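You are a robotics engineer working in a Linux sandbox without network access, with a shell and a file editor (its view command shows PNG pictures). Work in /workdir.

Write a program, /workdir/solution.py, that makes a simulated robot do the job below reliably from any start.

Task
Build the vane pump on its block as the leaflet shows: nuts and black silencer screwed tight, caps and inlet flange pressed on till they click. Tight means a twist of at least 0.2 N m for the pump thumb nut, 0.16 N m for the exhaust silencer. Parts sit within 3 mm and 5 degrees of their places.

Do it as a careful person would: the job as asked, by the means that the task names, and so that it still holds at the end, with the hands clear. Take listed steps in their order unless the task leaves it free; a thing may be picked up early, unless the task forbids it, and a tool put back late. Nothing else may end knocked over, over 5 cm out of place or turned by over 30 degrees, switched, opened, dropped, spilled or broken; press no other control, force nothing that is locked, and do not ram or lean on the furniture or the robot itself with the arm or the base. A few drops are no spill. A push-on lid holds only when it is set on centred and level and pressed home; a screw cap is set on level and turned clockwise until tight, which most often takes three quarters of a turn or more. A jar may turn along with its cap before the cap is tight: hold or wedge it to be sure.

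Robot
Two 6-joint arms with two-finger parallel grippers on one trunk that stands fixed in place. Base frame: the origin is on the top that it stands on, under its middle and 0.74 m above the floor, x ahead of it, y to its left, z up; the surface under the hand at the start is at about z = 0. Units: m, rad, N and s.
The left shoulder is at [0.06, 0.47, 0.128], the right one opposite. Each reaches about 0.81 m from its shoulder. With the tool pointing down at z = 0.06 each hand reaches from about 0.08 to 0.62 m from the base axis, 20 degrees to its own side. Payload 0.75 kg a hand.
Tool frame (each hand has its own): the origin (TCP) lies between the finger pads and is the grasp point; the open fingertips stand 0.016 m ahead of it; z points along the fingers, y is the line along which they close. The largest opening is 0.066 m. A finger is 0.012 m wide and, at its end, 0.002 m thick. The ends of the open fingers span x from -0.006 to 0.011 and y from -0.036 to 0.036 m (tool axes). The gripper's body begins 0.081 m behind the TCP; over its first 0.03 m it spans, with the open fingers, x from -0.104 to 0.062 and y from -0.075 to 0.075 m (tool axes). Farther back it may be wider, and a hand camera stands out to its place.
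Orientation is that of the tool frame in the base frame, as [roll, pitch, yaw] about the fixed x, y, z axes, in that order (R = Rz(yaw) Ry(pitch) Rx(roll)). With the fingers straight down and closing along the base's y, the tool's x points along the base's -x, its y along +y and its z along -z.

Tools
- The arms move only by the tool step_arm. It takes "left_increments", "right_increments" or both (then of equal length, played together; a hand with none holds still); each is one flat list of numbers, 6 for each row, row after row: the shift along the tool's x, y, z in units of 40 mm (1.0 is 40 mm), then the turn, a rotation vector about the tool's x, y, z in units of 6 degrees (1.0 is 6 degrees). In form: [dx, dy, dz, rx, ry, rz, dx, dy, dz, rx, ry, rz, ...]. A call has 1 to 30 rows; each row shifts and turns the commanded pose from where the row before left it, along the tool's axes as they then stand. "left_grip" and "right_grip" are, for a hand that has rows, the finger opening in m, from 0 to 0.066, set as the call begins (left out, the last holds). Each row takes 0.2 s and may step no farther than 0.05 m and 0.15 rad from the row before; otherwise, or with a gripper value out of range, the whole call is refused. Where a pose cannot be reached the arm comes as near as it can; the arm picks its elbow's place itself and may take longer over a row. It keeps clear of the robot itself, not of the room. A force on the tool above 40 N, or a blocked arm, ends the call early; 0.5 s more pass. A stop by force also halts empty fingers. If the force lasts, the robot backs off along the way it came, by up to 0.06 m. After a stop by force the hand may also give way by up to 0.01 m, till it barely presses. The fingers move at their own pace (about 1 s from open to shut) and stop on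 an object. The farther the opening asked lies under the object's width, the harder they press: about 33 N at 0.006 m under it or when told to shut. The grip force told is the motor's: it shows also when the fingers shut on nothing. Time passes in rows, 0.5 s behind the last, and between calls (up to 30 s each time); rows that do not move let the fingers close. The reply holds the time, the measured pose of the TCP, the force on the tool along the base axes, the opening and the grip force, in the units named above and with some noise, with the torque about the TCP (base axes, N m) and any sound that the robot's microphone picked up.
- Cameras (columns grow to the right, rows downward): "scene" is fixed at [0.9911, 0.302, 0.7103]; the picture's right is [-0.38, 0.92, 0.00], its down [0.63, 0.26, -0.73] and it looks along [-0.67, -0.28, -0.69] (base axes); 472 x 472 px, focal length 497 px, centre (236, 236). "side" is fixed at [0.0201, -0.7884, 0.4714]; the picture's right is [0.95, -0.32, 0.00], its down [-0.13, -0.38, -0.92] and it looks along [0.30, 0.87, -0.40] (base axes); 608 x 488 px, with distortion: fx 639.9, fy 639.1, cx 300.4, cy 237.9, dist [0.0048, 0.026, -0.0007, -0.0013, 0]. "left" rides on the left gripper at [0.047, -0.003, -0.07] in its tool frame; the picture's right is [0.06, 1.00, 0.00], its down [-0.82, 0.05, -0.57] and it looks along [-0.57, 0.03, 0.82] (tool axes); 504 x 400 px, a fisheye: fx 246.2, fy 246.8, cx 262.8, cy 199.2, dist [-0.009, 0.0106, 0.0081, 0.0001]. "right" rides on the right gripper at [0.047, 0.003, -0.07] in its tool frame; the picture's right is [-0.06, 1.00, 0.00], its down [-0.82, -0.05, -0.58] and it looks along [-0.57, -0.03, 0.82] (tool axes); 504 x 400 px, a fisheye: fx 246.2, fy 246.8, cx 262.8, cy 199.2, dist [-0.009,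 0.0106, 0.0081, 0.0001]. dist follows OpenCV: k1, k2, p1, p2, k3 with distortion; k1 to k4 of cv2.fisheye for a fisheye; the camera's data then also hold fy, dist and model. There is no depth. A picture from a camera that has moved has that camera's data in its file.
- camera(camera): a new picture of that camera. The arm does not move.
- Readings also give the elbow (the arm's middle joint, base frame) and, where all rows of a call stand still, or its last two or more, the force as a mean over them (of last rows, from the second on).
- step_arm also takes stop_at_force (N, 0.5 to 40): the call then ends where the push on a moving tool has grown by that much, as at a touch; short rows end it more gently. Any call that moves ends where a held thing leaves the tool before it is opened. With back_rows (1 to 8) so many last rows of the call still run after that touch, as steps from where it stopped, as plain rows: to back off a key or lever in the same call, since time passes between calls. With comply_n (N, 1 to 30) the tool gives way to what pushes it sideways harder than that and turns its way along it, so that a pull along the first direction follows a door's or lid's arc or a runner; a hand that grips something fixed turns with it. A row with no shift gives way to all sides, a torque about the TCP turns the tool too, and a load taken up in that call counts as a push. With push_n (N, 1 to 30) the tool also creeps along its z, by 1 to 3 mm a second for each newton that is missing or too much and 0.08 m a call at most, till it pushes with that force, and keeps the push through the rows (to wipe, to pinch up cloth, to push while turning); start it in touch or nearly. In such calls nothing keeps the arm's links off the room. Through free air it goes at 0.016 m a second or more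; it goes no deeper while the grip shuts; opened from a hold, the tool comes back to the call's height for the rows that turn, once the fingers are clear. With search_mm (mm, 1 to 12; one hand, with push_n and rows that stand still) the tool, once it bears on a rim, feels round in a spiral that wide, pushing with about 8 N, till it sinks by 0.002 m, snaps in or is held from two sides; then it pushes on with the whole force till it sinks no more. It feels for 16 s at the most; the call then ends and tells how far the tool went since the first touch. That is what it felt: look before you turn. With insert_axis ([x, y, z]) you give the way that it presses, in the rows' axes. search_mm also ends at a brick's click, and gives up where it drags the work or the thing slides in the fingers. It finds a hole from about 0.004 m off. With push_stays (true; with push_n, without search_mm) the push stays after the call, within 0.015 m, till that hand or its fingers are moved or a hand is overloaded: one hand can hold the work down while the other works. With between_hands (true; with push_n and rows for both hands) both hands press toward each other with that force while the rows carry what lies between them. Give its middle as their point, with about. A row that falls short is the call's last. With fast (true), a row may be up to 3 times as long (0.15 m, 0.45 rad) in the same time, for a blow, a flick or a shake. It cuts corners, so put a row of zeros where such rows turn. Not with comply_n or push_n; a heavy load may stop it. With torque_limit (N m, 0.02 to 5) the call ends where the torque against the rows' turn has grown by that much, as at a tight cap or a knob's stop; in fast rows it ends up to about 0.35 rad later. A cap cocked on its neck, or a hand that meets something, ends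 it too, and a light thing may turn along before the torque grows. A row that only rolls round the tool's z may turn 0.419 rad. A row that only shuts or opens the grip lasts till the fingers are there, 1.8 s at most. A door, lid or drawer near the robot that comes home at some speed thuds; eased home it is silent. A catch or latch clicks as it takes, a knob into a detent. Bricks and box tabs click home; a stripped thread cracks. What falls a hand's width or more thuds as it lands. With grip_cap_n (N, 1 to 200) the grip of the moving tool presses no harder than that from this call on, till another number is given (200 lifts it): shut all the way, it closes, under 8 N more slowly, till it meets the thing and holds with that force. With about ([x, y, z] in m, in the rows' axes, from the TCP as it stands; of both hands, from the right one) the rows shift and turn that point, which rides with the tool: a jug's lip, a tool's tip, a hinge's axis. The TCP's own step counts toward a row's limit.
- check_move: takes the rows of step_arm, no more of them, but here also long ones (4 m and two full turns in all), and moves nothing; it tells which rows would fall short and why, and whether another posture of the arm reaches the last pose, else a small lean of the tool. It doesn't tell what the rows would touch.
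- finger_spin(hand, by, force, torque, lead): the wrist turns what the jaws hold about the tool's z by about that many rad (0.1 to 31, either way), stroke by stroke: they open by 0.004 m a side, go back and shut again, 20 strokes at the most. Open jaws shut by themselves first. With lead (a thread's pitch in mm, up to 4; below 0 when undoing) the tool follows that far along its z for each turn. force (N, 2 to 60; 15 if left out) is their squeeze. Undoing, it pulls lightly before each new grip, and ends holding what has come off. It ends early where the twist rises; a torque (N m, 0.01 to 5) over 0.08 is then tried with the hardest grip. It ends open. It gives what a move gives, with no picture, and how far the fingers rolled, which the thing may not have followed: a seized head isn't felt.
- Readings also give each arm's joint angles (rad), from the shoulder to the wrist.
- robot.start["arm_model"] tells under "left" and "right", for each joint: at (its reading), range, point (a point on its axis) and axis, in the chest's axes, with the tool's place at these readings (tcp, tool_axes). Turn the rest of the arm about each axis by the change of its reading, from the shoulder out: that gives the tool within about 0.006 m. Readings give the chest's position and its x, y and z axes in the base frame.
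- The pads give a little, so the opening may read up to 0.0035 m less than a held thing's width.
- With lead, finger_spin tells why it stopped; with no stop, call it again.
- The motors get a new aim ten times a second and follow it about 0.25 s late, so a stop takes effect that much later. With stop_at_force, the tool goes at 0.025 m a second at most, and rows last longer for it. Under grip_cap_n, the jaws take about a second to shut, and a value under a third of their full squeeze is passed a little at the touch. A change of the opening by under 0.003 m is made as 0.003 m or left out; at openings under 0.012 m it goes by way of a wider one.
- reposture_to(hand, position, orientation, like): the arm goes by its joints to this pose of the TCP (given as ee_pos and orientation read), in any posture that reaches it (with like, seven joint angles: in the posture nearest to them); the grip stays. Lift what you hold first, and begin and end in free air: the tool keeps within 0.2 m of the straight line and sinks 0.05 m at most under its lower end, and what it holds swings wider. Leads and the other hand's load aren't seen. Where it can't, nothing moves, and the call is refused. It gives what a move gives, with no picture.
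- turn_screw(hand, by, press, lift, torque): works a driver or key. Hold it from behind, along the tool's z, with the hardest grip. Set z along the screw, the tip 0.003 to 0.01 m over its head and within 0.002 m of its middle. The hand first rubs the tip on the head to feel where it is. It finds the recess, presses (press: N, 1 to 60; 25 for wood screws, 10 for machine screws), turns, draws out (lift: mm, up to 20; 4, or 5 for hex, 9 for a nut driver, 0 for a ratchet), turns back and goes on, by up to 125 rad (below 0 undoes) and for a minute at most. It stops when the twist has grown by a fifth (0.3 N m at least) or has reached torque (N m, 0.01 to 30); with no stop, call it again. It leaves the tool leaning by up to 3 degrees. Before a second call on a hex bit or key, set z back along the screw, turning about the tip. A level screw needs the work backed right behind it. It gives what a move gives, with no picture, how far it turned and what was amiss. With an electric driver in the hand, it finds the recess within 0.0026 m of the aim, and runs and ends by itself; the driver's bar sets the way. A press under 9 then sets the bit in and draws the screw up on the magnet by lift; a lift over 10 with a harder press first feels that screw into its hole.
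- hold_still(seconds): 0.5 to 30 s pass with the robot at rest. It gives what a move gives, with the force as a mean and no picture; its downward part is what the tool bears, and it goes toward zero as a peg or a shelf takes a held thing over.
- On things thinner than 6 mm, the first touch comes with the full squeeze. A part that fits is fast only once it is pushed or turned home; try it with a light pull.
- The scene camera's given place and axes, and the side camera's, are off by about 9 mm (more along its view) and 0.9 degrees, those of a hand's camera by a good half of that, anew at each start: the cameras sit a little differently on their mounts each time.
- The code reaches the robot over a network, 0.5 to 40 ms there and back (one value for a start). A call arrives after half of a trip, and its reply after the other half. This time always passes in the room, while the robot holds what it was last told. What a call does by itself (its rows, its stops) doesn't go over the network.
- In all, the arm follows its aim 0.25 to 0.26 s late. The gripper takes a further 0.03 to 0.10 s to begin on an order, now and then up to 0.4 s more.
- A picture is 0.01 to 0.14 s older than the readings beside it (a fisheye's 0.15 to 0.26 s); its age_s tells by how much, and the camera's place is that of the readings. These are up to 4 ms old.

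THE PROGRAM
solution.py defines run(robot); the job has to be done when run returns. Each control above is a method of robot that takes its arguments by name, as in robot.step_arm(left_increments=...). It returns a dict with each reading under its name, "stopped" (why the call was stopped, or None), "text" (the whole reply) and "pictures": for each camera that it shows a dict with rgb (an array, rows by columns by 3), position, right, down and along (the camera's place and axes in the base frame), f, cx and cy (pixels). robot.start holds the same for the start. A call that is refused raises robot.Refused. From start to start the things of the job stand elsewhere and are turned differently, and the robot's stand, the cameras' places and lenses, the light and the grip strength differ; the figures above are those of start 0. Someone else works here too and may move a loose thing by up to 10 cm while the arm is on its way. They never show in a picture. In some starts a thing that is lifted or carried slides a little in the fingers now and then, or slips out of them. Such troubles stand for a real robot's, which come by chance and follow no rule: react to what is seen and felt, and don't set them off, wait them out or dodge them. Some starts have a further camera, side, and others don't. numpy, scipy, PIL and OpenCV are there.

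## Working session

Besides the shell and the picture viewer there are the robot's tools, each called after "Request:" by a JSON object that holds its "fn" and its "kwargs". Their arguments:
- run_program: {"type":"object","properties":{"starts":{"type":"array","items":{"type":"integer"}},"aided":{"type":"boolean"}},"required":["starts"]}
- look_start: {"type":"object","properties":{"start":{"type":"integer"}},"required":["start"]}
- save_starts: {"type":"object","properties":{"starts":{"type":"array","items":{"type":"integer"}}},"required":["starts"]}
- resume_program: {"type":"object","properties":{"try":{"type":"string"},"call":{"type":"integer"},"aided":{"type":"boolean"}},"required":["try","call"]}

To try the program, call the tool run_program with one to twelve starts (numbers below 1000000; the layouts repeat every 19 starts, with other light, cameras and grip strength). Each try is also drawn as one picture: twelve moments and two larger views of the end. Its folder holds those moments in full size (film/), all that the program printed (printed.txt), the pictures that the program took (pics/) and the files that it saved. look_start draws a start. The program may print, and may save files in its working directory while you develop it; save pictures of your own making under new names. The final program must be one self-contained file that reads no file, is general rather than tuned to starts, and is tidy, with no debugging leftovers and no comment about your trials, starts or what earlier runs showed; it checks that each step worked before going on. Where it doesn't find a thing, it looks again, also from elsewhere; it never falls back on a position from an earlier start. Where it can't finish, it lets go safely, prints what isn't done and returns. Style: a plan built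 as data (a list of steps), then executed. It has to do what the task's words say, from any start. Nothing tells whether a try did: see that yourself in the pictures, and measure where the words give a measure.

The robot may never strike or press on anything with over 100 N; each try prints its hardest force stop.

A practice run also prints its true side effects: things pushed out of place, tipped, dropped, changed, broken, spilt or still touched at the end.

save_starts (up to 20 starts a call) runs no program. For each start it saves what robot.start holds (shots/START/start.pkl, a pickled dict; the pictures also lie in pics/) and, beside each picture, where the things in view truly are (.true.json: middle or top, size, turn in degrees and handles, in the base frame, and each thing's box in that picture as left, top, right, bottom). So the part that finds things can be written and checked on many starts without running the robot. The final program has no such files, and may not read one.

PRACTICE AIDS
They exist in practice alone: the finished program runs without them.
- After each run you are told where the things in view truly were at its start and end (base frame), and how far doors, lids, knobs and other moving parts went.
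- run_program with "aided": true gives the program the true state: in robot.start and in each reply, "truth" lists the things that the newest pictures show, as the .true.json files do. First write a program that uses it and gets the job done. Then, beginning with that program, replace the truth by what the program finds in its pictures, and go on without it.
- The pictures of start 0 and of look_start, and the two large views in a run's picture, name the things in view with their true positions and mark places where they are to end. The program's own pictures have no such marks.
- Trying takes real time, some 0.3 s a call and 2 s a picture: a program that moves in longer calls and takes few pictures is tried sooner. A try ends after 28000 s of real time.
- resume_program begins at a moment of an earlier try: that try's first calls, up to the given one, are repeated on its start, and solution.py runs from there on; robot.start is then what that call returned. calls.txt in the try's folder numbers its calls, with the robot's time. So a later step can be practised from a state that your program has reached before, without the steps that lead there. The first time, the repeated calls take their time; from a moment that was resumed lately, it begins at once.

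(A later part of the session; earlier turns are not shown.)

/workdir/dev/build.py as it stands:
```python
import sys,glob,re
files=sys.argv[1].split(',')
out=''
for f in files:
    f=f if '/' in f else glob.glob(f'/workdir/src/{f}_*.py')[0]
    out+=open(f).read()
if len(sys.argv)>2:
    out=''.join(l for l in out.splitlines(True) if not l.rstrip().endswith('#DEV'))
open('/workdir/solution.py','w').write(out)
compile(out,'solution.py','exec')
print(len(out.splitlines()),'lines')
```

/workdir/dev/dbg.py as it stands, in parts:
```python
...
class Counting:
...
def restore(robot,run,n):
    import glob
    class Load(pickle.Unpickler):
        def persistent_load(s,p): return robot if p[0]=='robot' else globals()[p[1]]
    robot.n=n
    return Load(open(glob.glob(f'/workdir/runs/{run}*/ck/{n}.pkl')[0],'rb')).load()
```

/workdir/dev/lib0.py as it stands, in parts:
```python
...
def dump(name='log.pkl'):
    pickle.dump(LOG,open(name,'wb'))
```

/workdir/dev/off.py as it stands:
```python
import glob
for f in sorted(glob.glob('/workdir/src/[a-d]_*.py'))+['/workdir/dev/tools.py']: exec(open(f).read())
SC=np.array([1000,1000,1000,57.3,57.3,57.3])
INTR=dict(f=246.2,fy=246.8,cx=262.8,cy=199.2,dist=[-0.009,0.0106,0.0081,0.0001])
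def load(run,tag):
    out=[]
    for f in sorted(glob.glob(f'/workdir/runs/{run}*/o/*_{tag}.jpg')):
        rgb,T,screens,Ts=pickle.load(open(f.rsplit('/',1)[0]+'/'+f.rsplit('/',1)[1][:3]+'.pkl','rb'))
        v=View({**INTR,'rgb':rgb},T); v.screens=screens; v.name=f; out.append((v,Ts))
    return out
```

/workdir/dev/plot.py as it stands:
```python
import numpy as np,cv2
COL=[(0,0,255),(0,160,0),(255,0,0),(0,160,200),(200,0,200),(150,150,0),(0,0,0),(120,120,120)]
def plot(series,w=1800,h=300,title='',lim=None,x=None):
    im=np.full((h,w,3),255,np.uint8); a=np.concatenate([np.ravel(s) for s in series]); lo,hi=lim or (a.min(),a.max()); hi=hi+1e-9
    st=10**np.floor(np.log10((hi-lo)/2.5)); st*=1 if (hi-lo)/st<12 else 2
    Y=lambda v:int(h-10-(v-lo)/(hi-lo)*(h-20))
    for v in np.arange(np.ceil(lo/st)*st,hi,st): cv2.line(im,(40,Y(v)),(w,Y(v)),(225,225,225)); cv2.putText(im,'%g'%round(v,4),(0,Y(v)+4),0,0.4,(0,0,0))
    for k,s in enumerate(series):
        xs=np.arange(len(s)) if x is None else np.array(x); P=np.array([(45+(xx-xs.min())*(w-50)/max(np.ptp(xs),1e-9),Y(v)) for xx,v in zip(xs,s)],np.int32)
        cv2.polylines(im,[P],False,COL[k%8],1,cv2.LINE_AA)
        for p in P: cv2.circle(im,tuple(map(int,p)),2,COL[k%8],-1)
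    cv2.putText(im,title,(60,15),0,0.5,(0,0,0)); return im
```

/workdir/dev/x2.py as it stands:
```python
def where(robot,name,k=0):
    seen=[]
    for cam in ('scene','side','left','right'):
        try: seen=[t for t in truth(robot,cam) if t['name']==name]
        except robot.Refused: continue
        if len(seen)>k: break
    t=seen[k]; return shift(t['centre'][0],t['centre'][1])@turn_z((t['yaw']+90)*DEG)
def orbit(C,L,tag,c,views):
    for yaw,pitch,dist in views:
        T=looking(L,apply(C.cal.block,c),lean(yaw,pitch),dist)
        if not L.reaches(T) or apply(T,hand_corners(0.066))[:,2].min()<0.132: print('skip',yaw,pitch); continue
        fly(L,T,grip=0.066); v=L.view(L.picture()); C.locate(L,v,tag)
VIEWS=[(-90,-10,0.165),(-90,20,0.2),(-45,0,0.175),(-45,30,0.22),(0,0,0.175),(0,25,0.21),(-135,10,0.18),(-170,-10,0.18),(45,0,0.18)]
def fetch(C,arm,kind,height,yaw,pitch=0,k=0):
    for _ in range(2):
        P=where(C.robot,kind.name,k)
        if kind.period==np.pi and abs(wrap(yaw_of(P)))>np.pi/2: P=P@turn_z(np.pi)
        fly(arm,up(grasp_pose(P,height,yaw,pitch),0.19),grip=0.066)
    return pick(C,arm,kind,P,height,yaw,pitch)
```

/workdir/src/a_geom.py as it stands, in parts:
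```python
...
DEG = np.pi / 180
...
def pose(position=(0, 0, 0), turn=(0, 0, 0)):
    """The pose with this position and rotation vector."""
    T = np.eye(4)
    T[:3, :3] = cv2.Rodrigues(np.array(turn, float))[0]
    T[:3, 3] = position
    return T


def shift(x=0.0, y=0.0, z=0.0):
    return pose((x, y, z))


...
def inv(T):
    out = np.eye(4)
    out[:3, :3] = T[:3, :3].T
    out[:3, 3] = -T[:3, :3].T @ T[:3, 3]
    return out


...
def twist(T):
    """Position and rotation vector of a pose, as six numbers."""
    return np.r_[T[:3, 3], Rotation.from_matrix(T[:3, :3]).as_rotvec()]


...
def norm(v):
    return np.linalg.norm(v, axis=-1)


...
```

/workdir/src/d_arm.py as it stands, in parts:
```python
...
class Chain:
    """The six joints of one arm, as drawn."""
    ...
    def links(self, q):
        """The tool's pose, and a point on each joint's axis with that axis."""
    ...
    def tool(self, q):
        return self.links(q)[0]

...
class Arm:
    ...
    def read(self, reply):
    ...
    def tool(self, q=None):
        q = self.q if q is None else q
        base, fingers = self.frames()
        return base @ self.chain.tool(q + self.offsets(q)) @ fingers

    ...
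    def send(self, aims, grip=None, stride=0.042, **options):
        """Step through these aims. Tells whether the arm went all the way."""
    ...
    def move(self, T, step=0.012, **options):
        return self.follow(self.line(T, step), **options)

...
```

View /workdir/v/a.png

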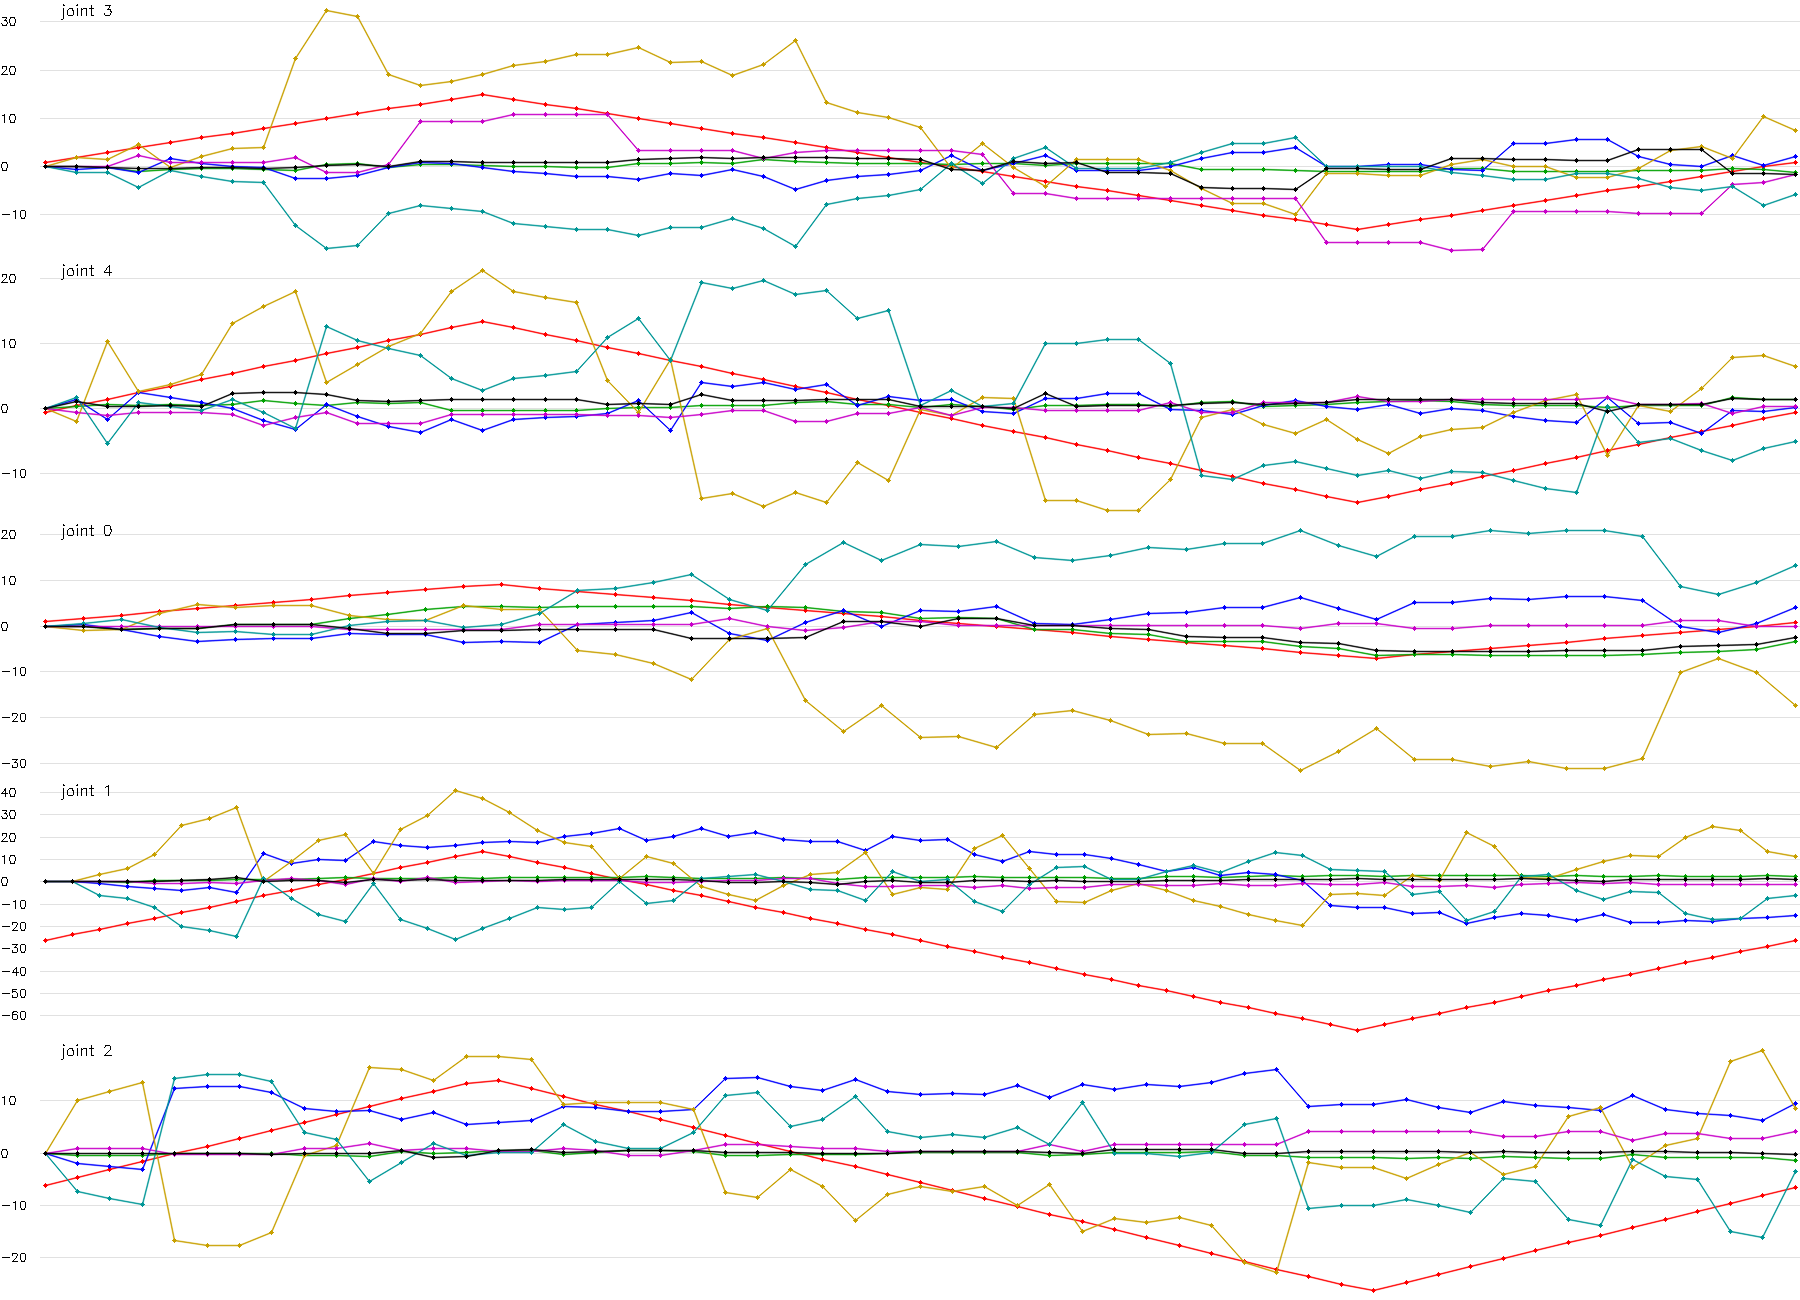

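```bash
cd /workdir; cat > dev/k3.py <<'E'
exec(open('/workdir/dev/off.py').read())
from plot import plot
L=pickle.load(open('runs/014_start0/jl.pkl','rb')); ims=[]; ch=Chain('left')
for l in L[:20]: print(l[1],l[2],ch.tool(l[2])[:3,3]*1000,ch.tool(l[1])[:3,3]*1000,l[3],l[4])
E
python3 dev/k3.py; tail -3 runs/014_start0/calls.txt
```

```text
[ 0.861  0.755  0.507 -0.003  1.854  0.912] [ 0.86   0.775  0.503 -0.004  1.862  0.912] [412.9  61.2 187.2] [412.277  60.753 197.124] [ 7.2 -8.6  6.5] 209.6
[ 0.861  0.755  0.507 -0.002  1.854  0.912] [ 0.86   0.775  0.505 -0.004  1.861  0.912] [412.9  61.2 187. ] [412.132  60.628 197.123] [ 5.1 -6.7  5.7] 210.3
[ 0.861  0.755  0.507 -0.001  1.854  0.912] [ 0.86   0.775  0.504 -0.004  1.861  0.911] [413.   61.2 186.9] [411.986  60.502 197.123] [ 5.7 -6.6  4.5] 211.1
[ 0.861  0.755  0.507 -0.     1.854  0.912] [ 0.859  0.774  0.508 -0.002  1.858  0.911] [413.2  61.1 186.6] [411.841  60.377 197.123] [ 10.7 -12.1   9.2] 211.8
[0.861 0.755 0.507 0.001 1.854 0.912] [ 0.86   0.777  0.503 -0.003  1.861  0.911] [413.2  61.1 186.4] [411.695  60.252 197.123] [  9.9 -11.4   7.9] 212.5
[0.861 0.755 0.507 0.002 1.854 0.912] [ 0.86   0.776  0.505 -0.003  1.86   0.911] [413.1  61.1 186.3] [411.55   60.127 197.123] [  8.8 -10.9   7.2] 213.2
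[0.861 0.755 0.507 0.003 1.854 0.912] [ 0.86   0.775  0.507 -0.003  1.859  0.911] [413.1  61.1 186.1] [411.404  60.003 197.123] [  7.9 -10.7   7.7] 213.9
[0.861 0.755 0.507 0.004 1.854 0.912] [ 0.859  0.775  0.507 -0.003  1.859  0.911] [413.2  61.2 186.1] [411.258  59.878 197.124] [ 6.4 -7.2  5.4] 214.6
[0.861 0.755 0.507 0.005 1.854 0.912] [ 0.859  0.773  0.525 -0.003  1.85   0.911] [412.8  61.5 182.1] [411.112  59.753 197.124] [ 2.8 -2.6  0.1] 215.5
[0.861 0.755 0.507 0.006 1.854 0.912] [ 0.861  0.773  0.535 -0.006  1.845  0.912] [412.5  61.6 179.2] [410.967  59.628 197.125] [ 16.9 -18.8   8.1] 216.2
[0.861 0.755 0.507 0.007 1.854 0.912] [ 0.861  0.774  0.534 -0.006  1.846  0.912] [412.5  61.5 179.2] [410.821  59.503 197.126] [ 0.5  1.3 -1.9] 216.9
[0.861 0.755 0.507 0.008 1.854 0.912] [ 0.86   0.775  0.522 -0.004  1.852  0.912] [412.7  61.4 181.8] [410.675  59.379 197.128] [-11.6  12.8  -9.2] 217.8
[0.861 0.755 0.507 0.009 1.854 0.912] [0.861 0.776 0.52  0.005 1.854 0.913] [411.2  60.1 181.9] [410.529  59.254 197.129] [  9.3 -10.3   5.2] 218.5
[0.861 0.755 0.507 0.01  1.854 0.912] [0.861 0.776 0.521 0.005 1.853 0.913] [411.2  60.1 181.8] [410.383  59.13  197.131] [ 8.8 -9.8  5.3] 219.2
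[0.861 0.755 0.507 0.011 1.854 0.912] [0.86  0.775 0.522 0.005 1.853 0.912] [411.2  60.2 181.8] [410.237  59.005 197.133] [ 9.1 -9.6  4.5] 219.9
[0.861 0.755 0.507 0.01  1.854 0.912] [0.86  0.774 0.524 0.006 1.85  0.912] [411.3  60.  181.8] [410.383  59.13  197.131] [  8.6 -10.7   5.7] 220.6
[0.861 0.755 0.507 0.009 1.854 0.912] [0.86  0.774 0.525 0.006 1.85  0.912] [411.3  60.  181.7] [410.529  59.254 197.129] [  8.8 -10.6   4.8] 221.3
[0.861 0.755 0.507 0.008 1.854 0.912] [0.86  0.773 0.526 0.006 1.849 0.912] [411.3  60.1 181.7] [410.675  59.379 197.128] [ 7.9 -9.4  5.3] 222.0
[0.861 0.755 0.507 0.007 1.854 0.912] [0.86  0.773 0.526 0.006 1.849 0.912] [411.3  60.1 181.7] [410.821  59.503 197.126] [ 8.3 -9.5  4.8] 222.8
[0.861 0.755 0.507 0.006 1.854 0.912] [ 0.861  0.773  0.528 -0.001  1.848  0.913] [412.1  60.7 181.6] [410.967  59.628 197.125] [-6.5  9.5 -4.9] 223.4
412 408.0 s step_arm
413 408.7 s step_arm
414 409.4 s step_arm
```

```bash
cd /workdir; cat > dev/x5.py <<'E'
def run(robot):
    robot=Counting(robot); C,G=restore(robot,'013',132); L,R=C.arms
    log=[]
    def rec(tag): log.append((tag,L.aim,L.q,{k:v for k,v in L.reply.items() if k.startswith('left') or k=='time_s'}))
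    for name,T in (('far',shift(z=0.02)@L.tool()),('mid',shift(-0.1,0.1,0.02)@L.tool())):
        L.move(T)
        base=L.aim.copy()
        for k in range(10): L.send([base]); rec(name+' zero')
        for k in range(4): L.read(robot.hold_still(seconds=1)); rec(name+' zero')
        for j,amp,st in ((3,0.014,0.001),(4,0.014,0.001)):
            seq=np.r_[np.arange(0,amp,st),np.arange(amp,-amp,-st),np.arange(-amp,0.0001,st)]
            for d in seq:
                a=base.copy(); a[j]+=d; L.send([a,a,a]); rec(name+str(j))
    pickle.dump(log,open('jl.pkl','wb'))
E
python3 dev/build.py a,b,c,d,dev/dbg.py,dev/x0.py,dev/x2.py,dev/x5.py
```

```text
900 lines
```

Request:
{"fn": "resume_program", "kwargs": {"try": "013_start0", "call": 132, "aided": true}}

```text
start 0: the program ran to its end; ended at 492 s after 258 calls; force stops 0; side effects: vane tall is still touched; picture: runs/015_start0/film.png
truly, at the start (base frame, m): tall rotor middle [0.231, 0.293, 0.015], turned -158.0 degrees; tall stator middle [0.141, 0.097, 0.015], turned -82.0 degrees; dividing plate middle [0.441, 0.218, 0.005], turned 93.0 degrees; short rotor middle [0.236, -0.108, 0.01], turned -94.0 degrees; short stator middle [0.48, -0.156, 0.01], turned -164.0 degrees; end plate middle [0.288, -0.252, 0.006], turned 28.0 degrees; brown vane middle [0.24, 0.104, 0.019], turned -90.0 degrees; brown vane middle [0.24, 0.068, 0.019], turned -90.0 degrees; black vane middle [0.24, 0.032, 0.014], turned -90.0 degrees; black vane middle [0.24, -0.004, 0.014], turned -90.0 degrees; pump thumb nut middle [0.388, -0.211, 0.009], turned -166.0 degrees; pump thumb nut middle [0.321, -0.16, 0.009], turned -79.0 degrees; shaft cap middle [0.41, -0.283, 0.009], turned -96.0 degrees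; inlet flange middle [0.264, 0.212, 0.015], turned 2.0 degrees; ballast cap middle [0.643, 0.255, 0.009], turned 42.0 degrees; exhaust silencer middle [0.521, -0.073, 0.016], turned 153.0 degrees
truly, at the end (base frame, m): tall rotor middle [0.39, 0.056, 0.049], turned -90.0 degrees; tall stator middle [0.39, 0.05, 0.049], turned -90.0 degrees; dividing plate middle [0.441, 0.218, 0.005], turned 93.0 degrees; short rotor middle [0.236, -0.108, 0.01], turned -94.0 degrees; short stator middle [0.48, -0.156, 0.01], turned -164.0 degrees; end plate middle [0.288, -0.252, 0.006], turned 28.0 degrees; brown vane middle [0.306, 0.157, 0.159], turned -91.0 degrees; brown vane middle [0.24, 0.068, 0.019], turned -90.0 degrees; black vane middle [0.24, 0.032, 0.014], turned -90.0 degrees; black vane middle [0.24, -0.004, 0.014], turned -90.0 degrees; pump thumb nut middle [0.388, -0.211, 0.009], turned -166.0 degrees; pump thumb nut middle [0.321, -0.16, 0.009], turned -79.0 degrees; shaft cap middle [0.41, -0.283, 0.009], turned -96.0 degrees; inlet flange middle [0.264, 0.212, 0.015], turned 2.0 degrees; ballast cap middle [0.643, 0.255, 0.009], turned 42.0 degrees; exhaust silencer middle [0.521, -0.073, 0.016], turned 153.0 degrees
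```

```bash
cd /workdir; cat > dev/k3.py <<'E'
exec(open('/workdir/dev/off.py').read())
from plot import plot
L=pickle.load(open('runs/015_start0/jl.pkl','rb')); ims=[]; ch=Chain('left')
print(L[3][3])
def tau(l):
    r=l[3]; T,P,A=ch.links(l[2]); F=np.array(r.get('left_mean force',r['left_ft_force'])); F=np.array(r['left_ft_force']); M=np.array(r['left_torque'])
    return (np.cross(A,T[:3,3]-P)@F+A@M)
for name in ('far','mid'):
    S=[l for l in L if l[0].startswith(name)]
    A=np.array([l[1] for l in S]); Q=np.array([l[2] for l in S]); Tq=np.array([tau(l) for l in S])
    ims.append(plot([(Q[:,k]-Q[0,k])*1000 for k in range(6)]+[(A[:,k]-A[0,k])*1000 for k in (3,4)],h=320,title=name+' q'))
    ims.append(plot([Tq[:,k] for k in range(6)],h=320,title=name+' tau'))
cv2.imwrite('v/a.png',np.vstack(ims))
E
python3 dev/k3.py
```

```text
{'time_s': 211.8, 'left_ee_pos': [0.4132, 0.061, 0.1866], 'left_orientation': [3.14, 0.004, -3.089], 'left_ft_force': [6.1, -7.6, 5.9], 'left_mean force': [6.31, -7.42, 6.13], 'left_torque': [0.27, 0.21, 0.05], 'left_finger_gap': 0.0029, 'left_finger_force': 32.7, 'left_joint angles': [0.86, 0.778, 0.0, 0.501, -0.003, 1.862, 0.911], 'left_elbow': [0.225, 0.2782, 0.3001], "left joints allow a turn about the tool's z of": [3.84, -2.094]}
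```

View /workdir/v/a.png

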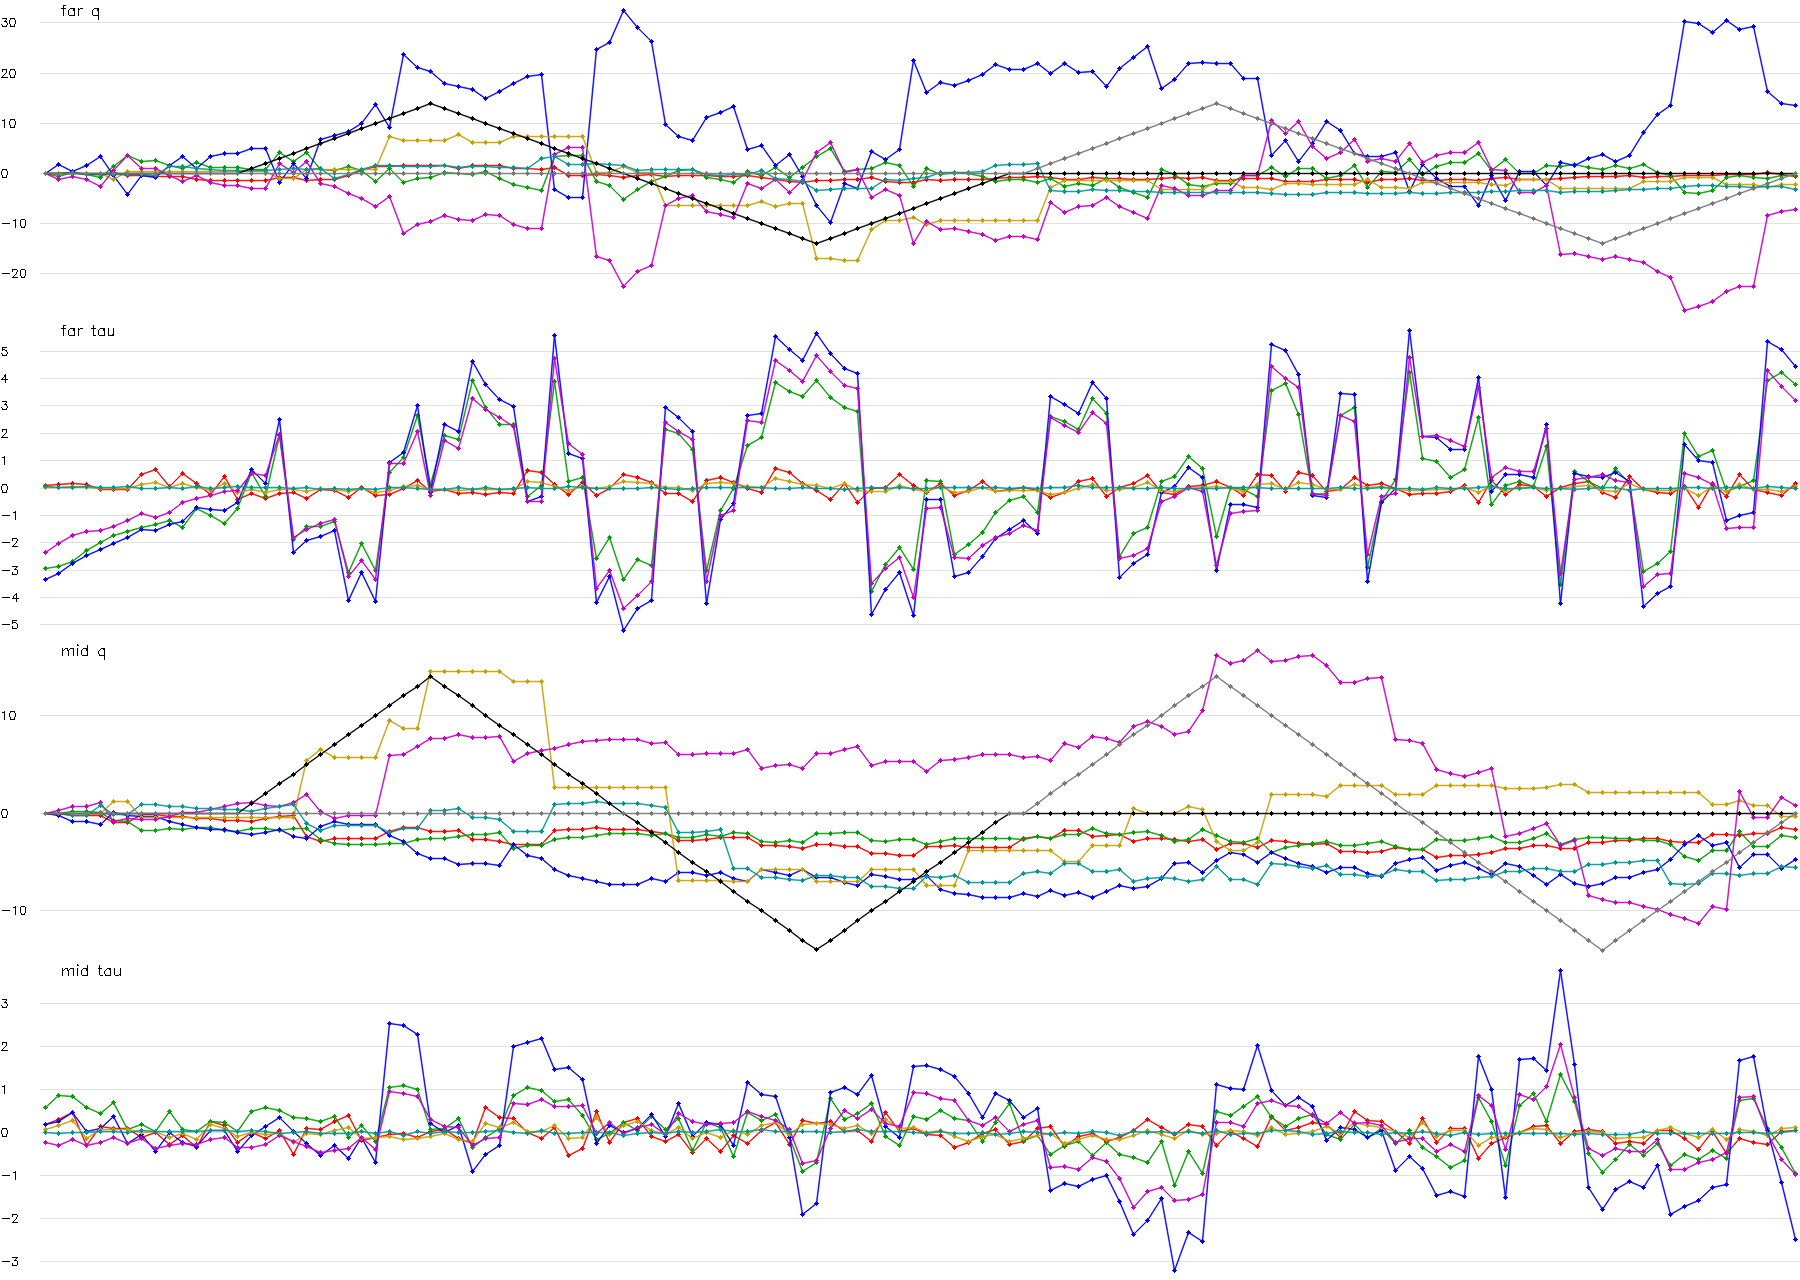

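```bash
cd /workdir; cat > dev/x5.py <<'E'
def run(robot):
    robot=Counting(robot); C,G=restore(robot,'013',132); L,R=C.arms
    log=[]
    L.move(shift(z=0.02)@L.tool())
    T=L.chain.tool(L.aim)
    def rec(tag,T): log.append((tag,T,L.q,{k:v for k,v in L.reply.items() if k.startswith('left') or k=='time_s'}))
    for j,st in ((0,0.0001),(1,0.0001),(2,0.0001),(3,0.0006),(4,0.0006)):
        for sg in (1,-1):
            for k in range(24):
                w=np.zeros(6); w[j]=st*sg; N=pose(turn=w[3:])@T; N[:3,3]=T[:3,3]+w[:3]
                L.read(robot.step_arm(left_increments=[float(x) for x in twist(inv(T)@N)/np.r_[[0.04]*3,[6*DEG]*3]]+[0.]*12)); T=N; rec(j,T)
    pickle.dump(log,open('jl.pkl','wb'))
E
python3 dev/build.py a,b,c,d,dev/dbg.py,dev/x0.py,dev/x2.py,dev/x5.py
```

```text
898 lines
```

Request:
{"fn": "resume_program", "kwargs": {"try": "013_start0", "call": 132, "aided": true}}

```text
start 0: the program ran to its end; ended at 474 s after 241 calls; force stops 0; side effects: vane tall is still touched; picture: runs/016_start0/film.png
truly, at the start (base frame, m): tall rotor middle [0.231, 0.293, 0.015], turned -158.0 degrees; tall stator middle [0.141, 0.097, 0.015], turned -82.0 degrees; dividing plate middle [0.441, 0.218, 0.005], turned 93.0 degrees; short rotor middle [0.236, -0.108, 0.01], turned -94.0 degrees; short stator middle [0.48, -0.156, 0.01], turned -164.0 degrees; end plate middle [0.288, -0.252, 0.006], turned 28.0 degrees; brown vane middle [0.24, 0.104, 0.019], turned -90.0 degrees; brown vane middle [0.24, 0.068, 0.019], turned -90.0 degrees; black vane middle [0.24, 0.032, 0.014], turned -90.0 degrees; black vane middle [0.24, -0.004, 0.014], turned -90.0 degrees; pump thumb nut middle [0.388, -0.211, 0.009], turned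 -166.0 degrees; pump thumb nut middle [0.321, -0.16, 0.009], turned -79.0 degrees; shaft cap middle [0.41, -0.283, 0.009], turned -96.0 degrees; inlet flange middle [0.264, 0.212, 0.015], turned 2.0 degrees; ballast cap middle [0.643, 0.255, 0.009], turned 42.0 degrees; exhaust silencer middle [0.521, -0.073, 0.016], turned 153.0 degrees
truly, at the end (base frame, m): tall rotor middle [0.39, 0.056, 0.049], turned -90.0 degrees; tall stator middle [0.39, 0.05, 0.049], turned -90.0 degrees; dividing plate middle [0.441, 0.218, 0.005], turned 93.0 degrees; short rotor middle [0.236, -0.108, 0.01], turned -94.0 degrees; short stator middle [0.48, -0.156, 0.01], turned -164.0 degrees; end plate middle [0.288, -0.252, 0.006], turned 28.0 degrees; brown vane middle [0.406, 0.057, 0.163], turned -91.0 degrees; brown vane middle [0.24, 0.068, 0.019], turned -90.0 degrees; black vane middle [0.24, 0.032, 0.014], turned -90.0 degrees; black vane middle [0.24, -0.004, 0.014], turned -90.0 degrees; pump thumb nut middle [0.388, -0.211, 0.009], turned -166.0 degrees; pump thumb nut middle [0.321, -0.16, 0.009], turned -79.0 degrees; shaft cap middle [0.41, -0.283, 0.009], turned -96.0 degrees; inlet flange middle [0.264, 0.212, 0.015], turned 2.0 degrees; ballast cap middle [0.643, 0.255, 0.009], turned 42.0 degrees; exhaust silencer middle [0.521, -0.073, 0.016], turned 153.0 degrees
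```

```bash
cd /workdir; cat > dev/k3.py <<'E'
exec(open('/workdir/dev/off.py').read())
from plot import plot
L=pickle.load(open('runs/016_start0/jl.pkl','rb')); ims=[]; ch=Chain('left')
F=np.array([l[3]['left_mean force'] for l in L]); 
P=np.array([l[3]['left_ee_pos'] for l in L]); A=np.array([l[1][:3,3] for l in L])
O=np.array([twist(inv(L[0][1])@ch.tool(l[2]))[3:] for l in L]); AO=np.array([twist(inv(L[0][1])@l[1])[3:] for l in L])
ims.append(plot([F[:,k] for k in range(3)],h=320,title='F'))
ims.append(plot([(P-P[0])[:,k]*1000 for k in range(3)]+[(A-A[0])[:,k]*1000 for k in range(3)],h=420,title='P'))
ims.append(plot([O[:,k]*1000 for k in range(3)]+[AO[:,k]*1000 for k in range(3)],h=420,title='O'))
cv2.imwrite('v/a.png',np.vstack(ims))
for i in range(1,len(L)):
    if norm(F[i]-F[i-1])>3: print(i,L[i][0],A[i]*1000,Rotation.from_matrix(L[i][1][:3,:3]).as_euler('xyz')*1000,Rotation.from_matrix(L[i][1][:3,:3]).as_quat()*1000,F[i]-F[i-1])
E
python3 dev/k3.py
```

```text
2 0 [412.577  60.753 197.124] [-3122.949    18.529 -3090.138] [-25.636 999.585  -9.08    9.501] [ 3.26 -3.84  1.78]
3 0 [412.677  60.753 197.124] [-3122.949    18.529 -3090.138] [-25.636 999.585  -9.08    9.501] [-15.62  18.64 -10.92]
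8 0 [413.177  60.753 197.124] [-3122.949    18.529 -3090.138] [-25.636 999.585  -9.08    9.501] [ 13.91 -16.93   9.59]
11 0 [413.477  60.753 197.124] [-3122.949    18.529 -3090.138] [-25.636 999.585  -9.08    9.501] [-24.13  27.02 -17.7 ]
15 0 [413.877  60.753 197.124] [-3122.949    18.529 -3090.138] [-25.636 999.585  -9.08    9.501] [ 6.67 -7.52  4.91]
16 0 [413.977  60.753 197.124] [-3122.949    18.529 -3090.138] [-25.636 999.585  -9.08    9.501] [ 1.93 -2.58  1.39]
19 0 [414.277  60.753 197.124] [-3122.949    18.529 -3090.138] [-25.636 999.585  -9.08    9.501] [-2.39  1.71 -0.69]
20 0 [414.377  60.753 197.124] [-3122.949    18.529 -3090.138] [-25.636 999.585  -9.08    9.501] [-11.73  14.44  -7.83]
22 0 [414.577  60.753 197.124] [-3122.949    18.529 -3090.138] [-25.636 999.585  -9.08    9.501] [ 1.18 -2.62  1.03]
24 0 [414.577  60.753 197.124] [-3122.949    18.529 -3090.138] [-25.636 999.585  -9.08    9.501] [ 12.5  -14.62   9.07]
25 0 [414.477  60.753 197.124] [-3122.949    18.529 -3090.138] [-25.636 999.585  -9.08    9.501] [ 2.23 -1.83  1.76]
29 0 [414.077  60.753 197.124] [-3122.949    18.529 -3090.138] [-25.636 999.585  -9.08    9.501] [ 4.   -4.19  2.68]
31 0 [413.877  60.753 197.124] [-3122.949    18.529 -3090.138] [-25.636 999.585  -9.08    9.501] [-6.    7.29 -4.48]
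33 0 [413.677  60.753 197.124] [-3122.949    18.529 -3090.138] [-25.636 999.585  -9.08    9.501] [ 2.13 -1.9   1.55]
40 0 [412.977  60.753 197.124] [-3122.949    18.529 -3090.138] [-25.636 999.585  -9.08    9.501] [ 11.81 -13.7    8.57]
54 1 [412.277  61.453 197.124] [-3122.949    18.529 -3090.138] [-25.636 999.585  -9.08    9.501] [ 12.99 -14.97   7.51]
55 1 [412.277  61.553 197.124] [-3122.949    18.529 -3090.138] [-25.636 999.585  -9.08    9.501] [-10.03  11.34  -6.45]
56 1 [412.277  61.653 197.124] [-3122.949    18.529 -3090.138] [-25.636 999.585  -9.08    9.501] [ 10.91 -13.26   6.56]
61 1 [412.277  62.153 197.124] [-3122.949    18.529 -3090.138] [-25.636 999.585  -9.08    9.501] [ 5.43 -6.62  3.3 ]
62 1 [412.277  62.253 197.124] [-3122.949    18.529 -3090.138] [-25.636 999.585  -9.08    9.501] [-2.85  2.76 -1.74]
63 1 [412.277  62.353 197.124] [-3122.949    18.529 -3090.138] [-25.636 999.585  -9.08    9.501] [-3.6   4.46 -4.95]
64 1 [412.277  62.453 197.124] [-3122.949    18.529 -3090.138] [-25.636 999.585  -9.08    9.501] [-8.08  9.58 -5.51]
68 1 [412.277  62.853 197.124] [-3122.949    18.529 -3090.138] [-25.636 999.585  -9.08    9.501] [ 16.84 -20.3   10.61]
71 1 [412.277  63.153 197.124] [-3122.949    18.529 -3090.138] [-25.636 999.585  -9.08    9.501] [-4.21  4.43 -1.56]
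73 1 [412.277  62.953 197.124] [-3122.949    18.529 -3090.138] [-25.636 999.585  -9.08    9.501] [-10.11  12.73  -6.88]
74 1 [412.277  62.853 197.124] [-3122.949    18.529 -3090.138] [-25.636 999.585  -9.08    9.501] [ 5.39 -6.55  3.23]
75 1 [412.277  62.753 197.124] [-3122.949    18.529 -3090.138] [-25.636 999.585  -9.08    9.501] [-17.65  19.91 -11.  ]
79 1 [412.277  62.353 197.124] [-3122.949    18.529 -3090.138] [-25.636 999.585  -9.08    9.501] [-4.77  5.74 -2.69]
83 1 [412.277  61.953 197.124] [-3122.949    18.529 -3090.138] [-25.636 999.585  -9.08    9.501] [-4.07  4.58 -1.93]
86 1 [412.277  61.653 197.124] [-3122.949    18.529 -3090.138] [-25.636 999.585  -9.08    9.501] [-1.82  2.62 -1.06]
90 1 [412.277  61.253 197.124] [-3122.949    18.529 -3090.138] [-25.636 999.585  -9.08    9.501] [-5.13  5.62 -3.43]
94 1 [412.277  60.853 197.124] [-3122.949    18.529 -3090.138] [-25.636 999.585  -9.08    9.501] [ 5.71 -7.15  4.49]
95 1 [412.277  60.753 197.124] [-3122.949    18.529 -3090.138] [-25.636 999.585  -9.08    9.501] [-13.46  15.41  -8.89]
97 2 [412.277  60.753 197.324] [-3122.949    18.529 -3090.138] [-25.636 999.585  -9.08    9.501] [  9.5  -10.67   6.31]
102 2 [412.277  60.753 197.824] [-3122.949    18.529 -3090.138] [-25.636 999.585  -9.08    9.501] [-9.56 10.26 -6.11]
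107 2 [412.277  60.753 198.324] [-3122.949    18.529 -3090.138] [-25.636 999.585  -9.08    9.501] [-8.36  9.15 -5.28]
110 2 [412.277  60.753 198.624] [-3122.949    18.529 -3090.138] [-25.636 999.585  -9.08    9.501] [ 10.65 -11.79   7.37]
111 2 [412.277  60.753 198.724] [-3122.949    18.529 -3090.138] [-25.636 999.585  -9.08    9.501] [ 4.78 -4.99  3.33]
115 2 [412.277  60.753 199.124] [-3122.949    18.529 -3090.138] [-25.636 999.585  -9.08    9.501] [-10.68  12.3   -7.51]
136 2 [412.277  60.753 197.824] [-3122.949    18.529 -3090.138] [-25.636 999.585  -9.08    9.501] [ 10.79 -13.08   8.13]
137 2 [412.277  60.753 197.724] [-3122.949    18.529 -3090.138] [-25.636 999.585  -9.08    9.501] [-9.06 11.3  -7.14]
142 2 [412.277  60.753 197.224] [-3122.949    18.529 -3090.138] [-25.636 999.585  -9.08    9.501] [ 11.55 -13.54   8.62]
144 3 [412.277  60.753 197.124] [-3123.549    18.559 -3090.149] [-25.633 999.588  -8.78    9.508] [-9.06 10.12 -6.49]
153 3 [412.277  60.753 197.124] [-3128.942    18.837 -3090.25 ] [-25.607 999.608  -6.081   9.577] [-17.82  20.55 -11.57]
155 3 [412.277  60.753 197.124] [-3130.141    18.898 -3090.272] [-25.602 999.611  -5.481   9.593] [ 2.21 -1.93  1.71]
156 3 [412.277  60.753 197.124] [-3130.74     18.929 -3090.284] [-25.599 999.613  -5.181   9.6  ] [ 4.16 -5.45  2.78]
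163 3 [412.277  60.753 197.124] [-3134.936    19.144 -3090.364] [-25.579 999.621  -3.082   9.654] [  9.35 -10.17   6.81]
164 3 [412.277  60.753 197.124] [-3135.535    19.175 -3090.375] [-25.576 999.622  -2.782   9.662] [-2.17  2.81 -2.43]
165 3 [412.277  60.753 197.124] [-3136.134    19.206 -3090.387] [-25.573 999.623  -2.482   9.669] [-2.4   2.58 -1.23]
167 3 [412.277  60.753 197.124] [-3137.333    19.267 -3090.41 ] [-25.567 999.624  -1.883   9.685] [ 2.71 -3.21  2.02]
175 3 [412.277  60.753 197.124] [-3132.538    19.022 -3090.318] [-25.59  999.617  -4.282   9.623] [ 1.66 -2.49  0.81]
182 3 [412.277  60.753 197.124] [-3128.343    18.806 -3090.238] [-25.61  999.606  -6.381   9.57 ] [-7.92  9.13 -5.4 ]
184 3 [412.277  60.753 197.124] [-3127.144    18.744 -3090.216] [-25.616 999.602  -6.981   9.554] [-10.12  12.02  -5.93]
185 3 [412.277  60.753 197.124] [-3126.545    18.714 -3090.205] [-25.619 999.6    -7.281   9.547] [ 26.99 -32.17  18.47]
189 3 [412.277  60.753 197.124] [-3124.148    18.59  -3090.16 ] [-25.63  999.59   -8.48    9.516] [-5.71  6.41 -4.79]
190 3 [412.277  60.753 197.124] [-3123.549    18.559 -3090.149] [-25.633 999.588  -8.78    9.508] [ 11.24 -13.21   7.56]
191 3 [412.277  60.753 197.124] [-3122.949    18.529 -3090.138] [-25.636 999.585  -9.08    9.501] [-2.5  3.5 -1.2]
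199 4 [412.277  60.753 197.124] [-3123.196    13.735 -3090.142] [-25.658 999.605  -9.018   7.101] [-13.44  16.17 -10.22]
200 4 [412.277  60.753 197.124] [-3123.227    13.136 -3090.142] [-25.66  999.607  -9.011   6.802] [ 23.38 -27.5   16.53]
201 4 [412.277  60.753 197.124] [-3123.258    12.537 -3090.143] [-25.663 999.609  -9.003   6.502] [-13.95  16.21  -9.88]
205 4 [412.277  60.753 197.124] [-3123.381    10.14  -3090.144] [-25.674 999.616  -8.972   5.302] [-17.26  19.31  -9.63]
208 4 [412.277  60.753 197.124] [-3123.474     8.342 -3090.145] [-25.682 999.62   -8.949   4.403] [ 21.63 -24.26  13.88]
209 4 [412.277  60.753 197.124] [-3123.505     7.743 -3090.145] [-25.685 999.622  -8.941   4.103] [-10.79  12.08  -6.86]
210 4 [412.277  60.753 197.124] [-3123.536     7.144 -3090.145] [-25.687 999.623  -8.934   3.803] [ 8.25 -9.09  5.96]
213 4 [412.277  60.753 197.124] [-3123.628     5.346 -3090.146] [-25.695 999.626  -8.91    2.903] [-10.85  11.59  -7.39]
214 4 [412.277  60.753 197.124] [-3123.659     4.747 -3090.146] [-25.698 999.627  -8.903   2.603] [ 3.66 -2.91  1.9 ]
219 4 [412.277  60.753 197.124] [-3123.566     6.545 -3090.146] [-25.69  999.624  -8.926   3.503] [ 8.23 -9.58  6.03]
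220 4 [412.277  60.753 197.124] [-3123.536     7.144 -3090.145] [-25.687 999.623  -8.934   3.803] [ 4.23 -5.11  2.57]
221 4 [412.277  60.753 197.124] [-3123.505     7.743 -3090.145] [-25.685 999.622  -8.941   4.103] [-7.49  9.23 -4.67]
223 4 [412.277  60.753 197.124] [-3123.443     8.941 -3090.145] [-25.679 999.619  -8.957   4.702] [-7.78  8.24 -5.39]
230 4 [412.277  60.753 197.124] [-3123.227    13.136 -3090.142] [-25.66  999.607  -9.011   6.802] [ 5.74 -6.38  3.03]
233 4 [412.277  60.753 197.124] [-3123.134    14.933 -3090.141] [-25.652 999.6    -9.034   7.701] [-7.12  8.09 -5.25]
235 4 [412.277  60.753 197.124] [-3123.073    16.132 -3090.14 ] [-25.647 999.596  -9.049   8.301] [ 8.74 -9.95  6.95]
```

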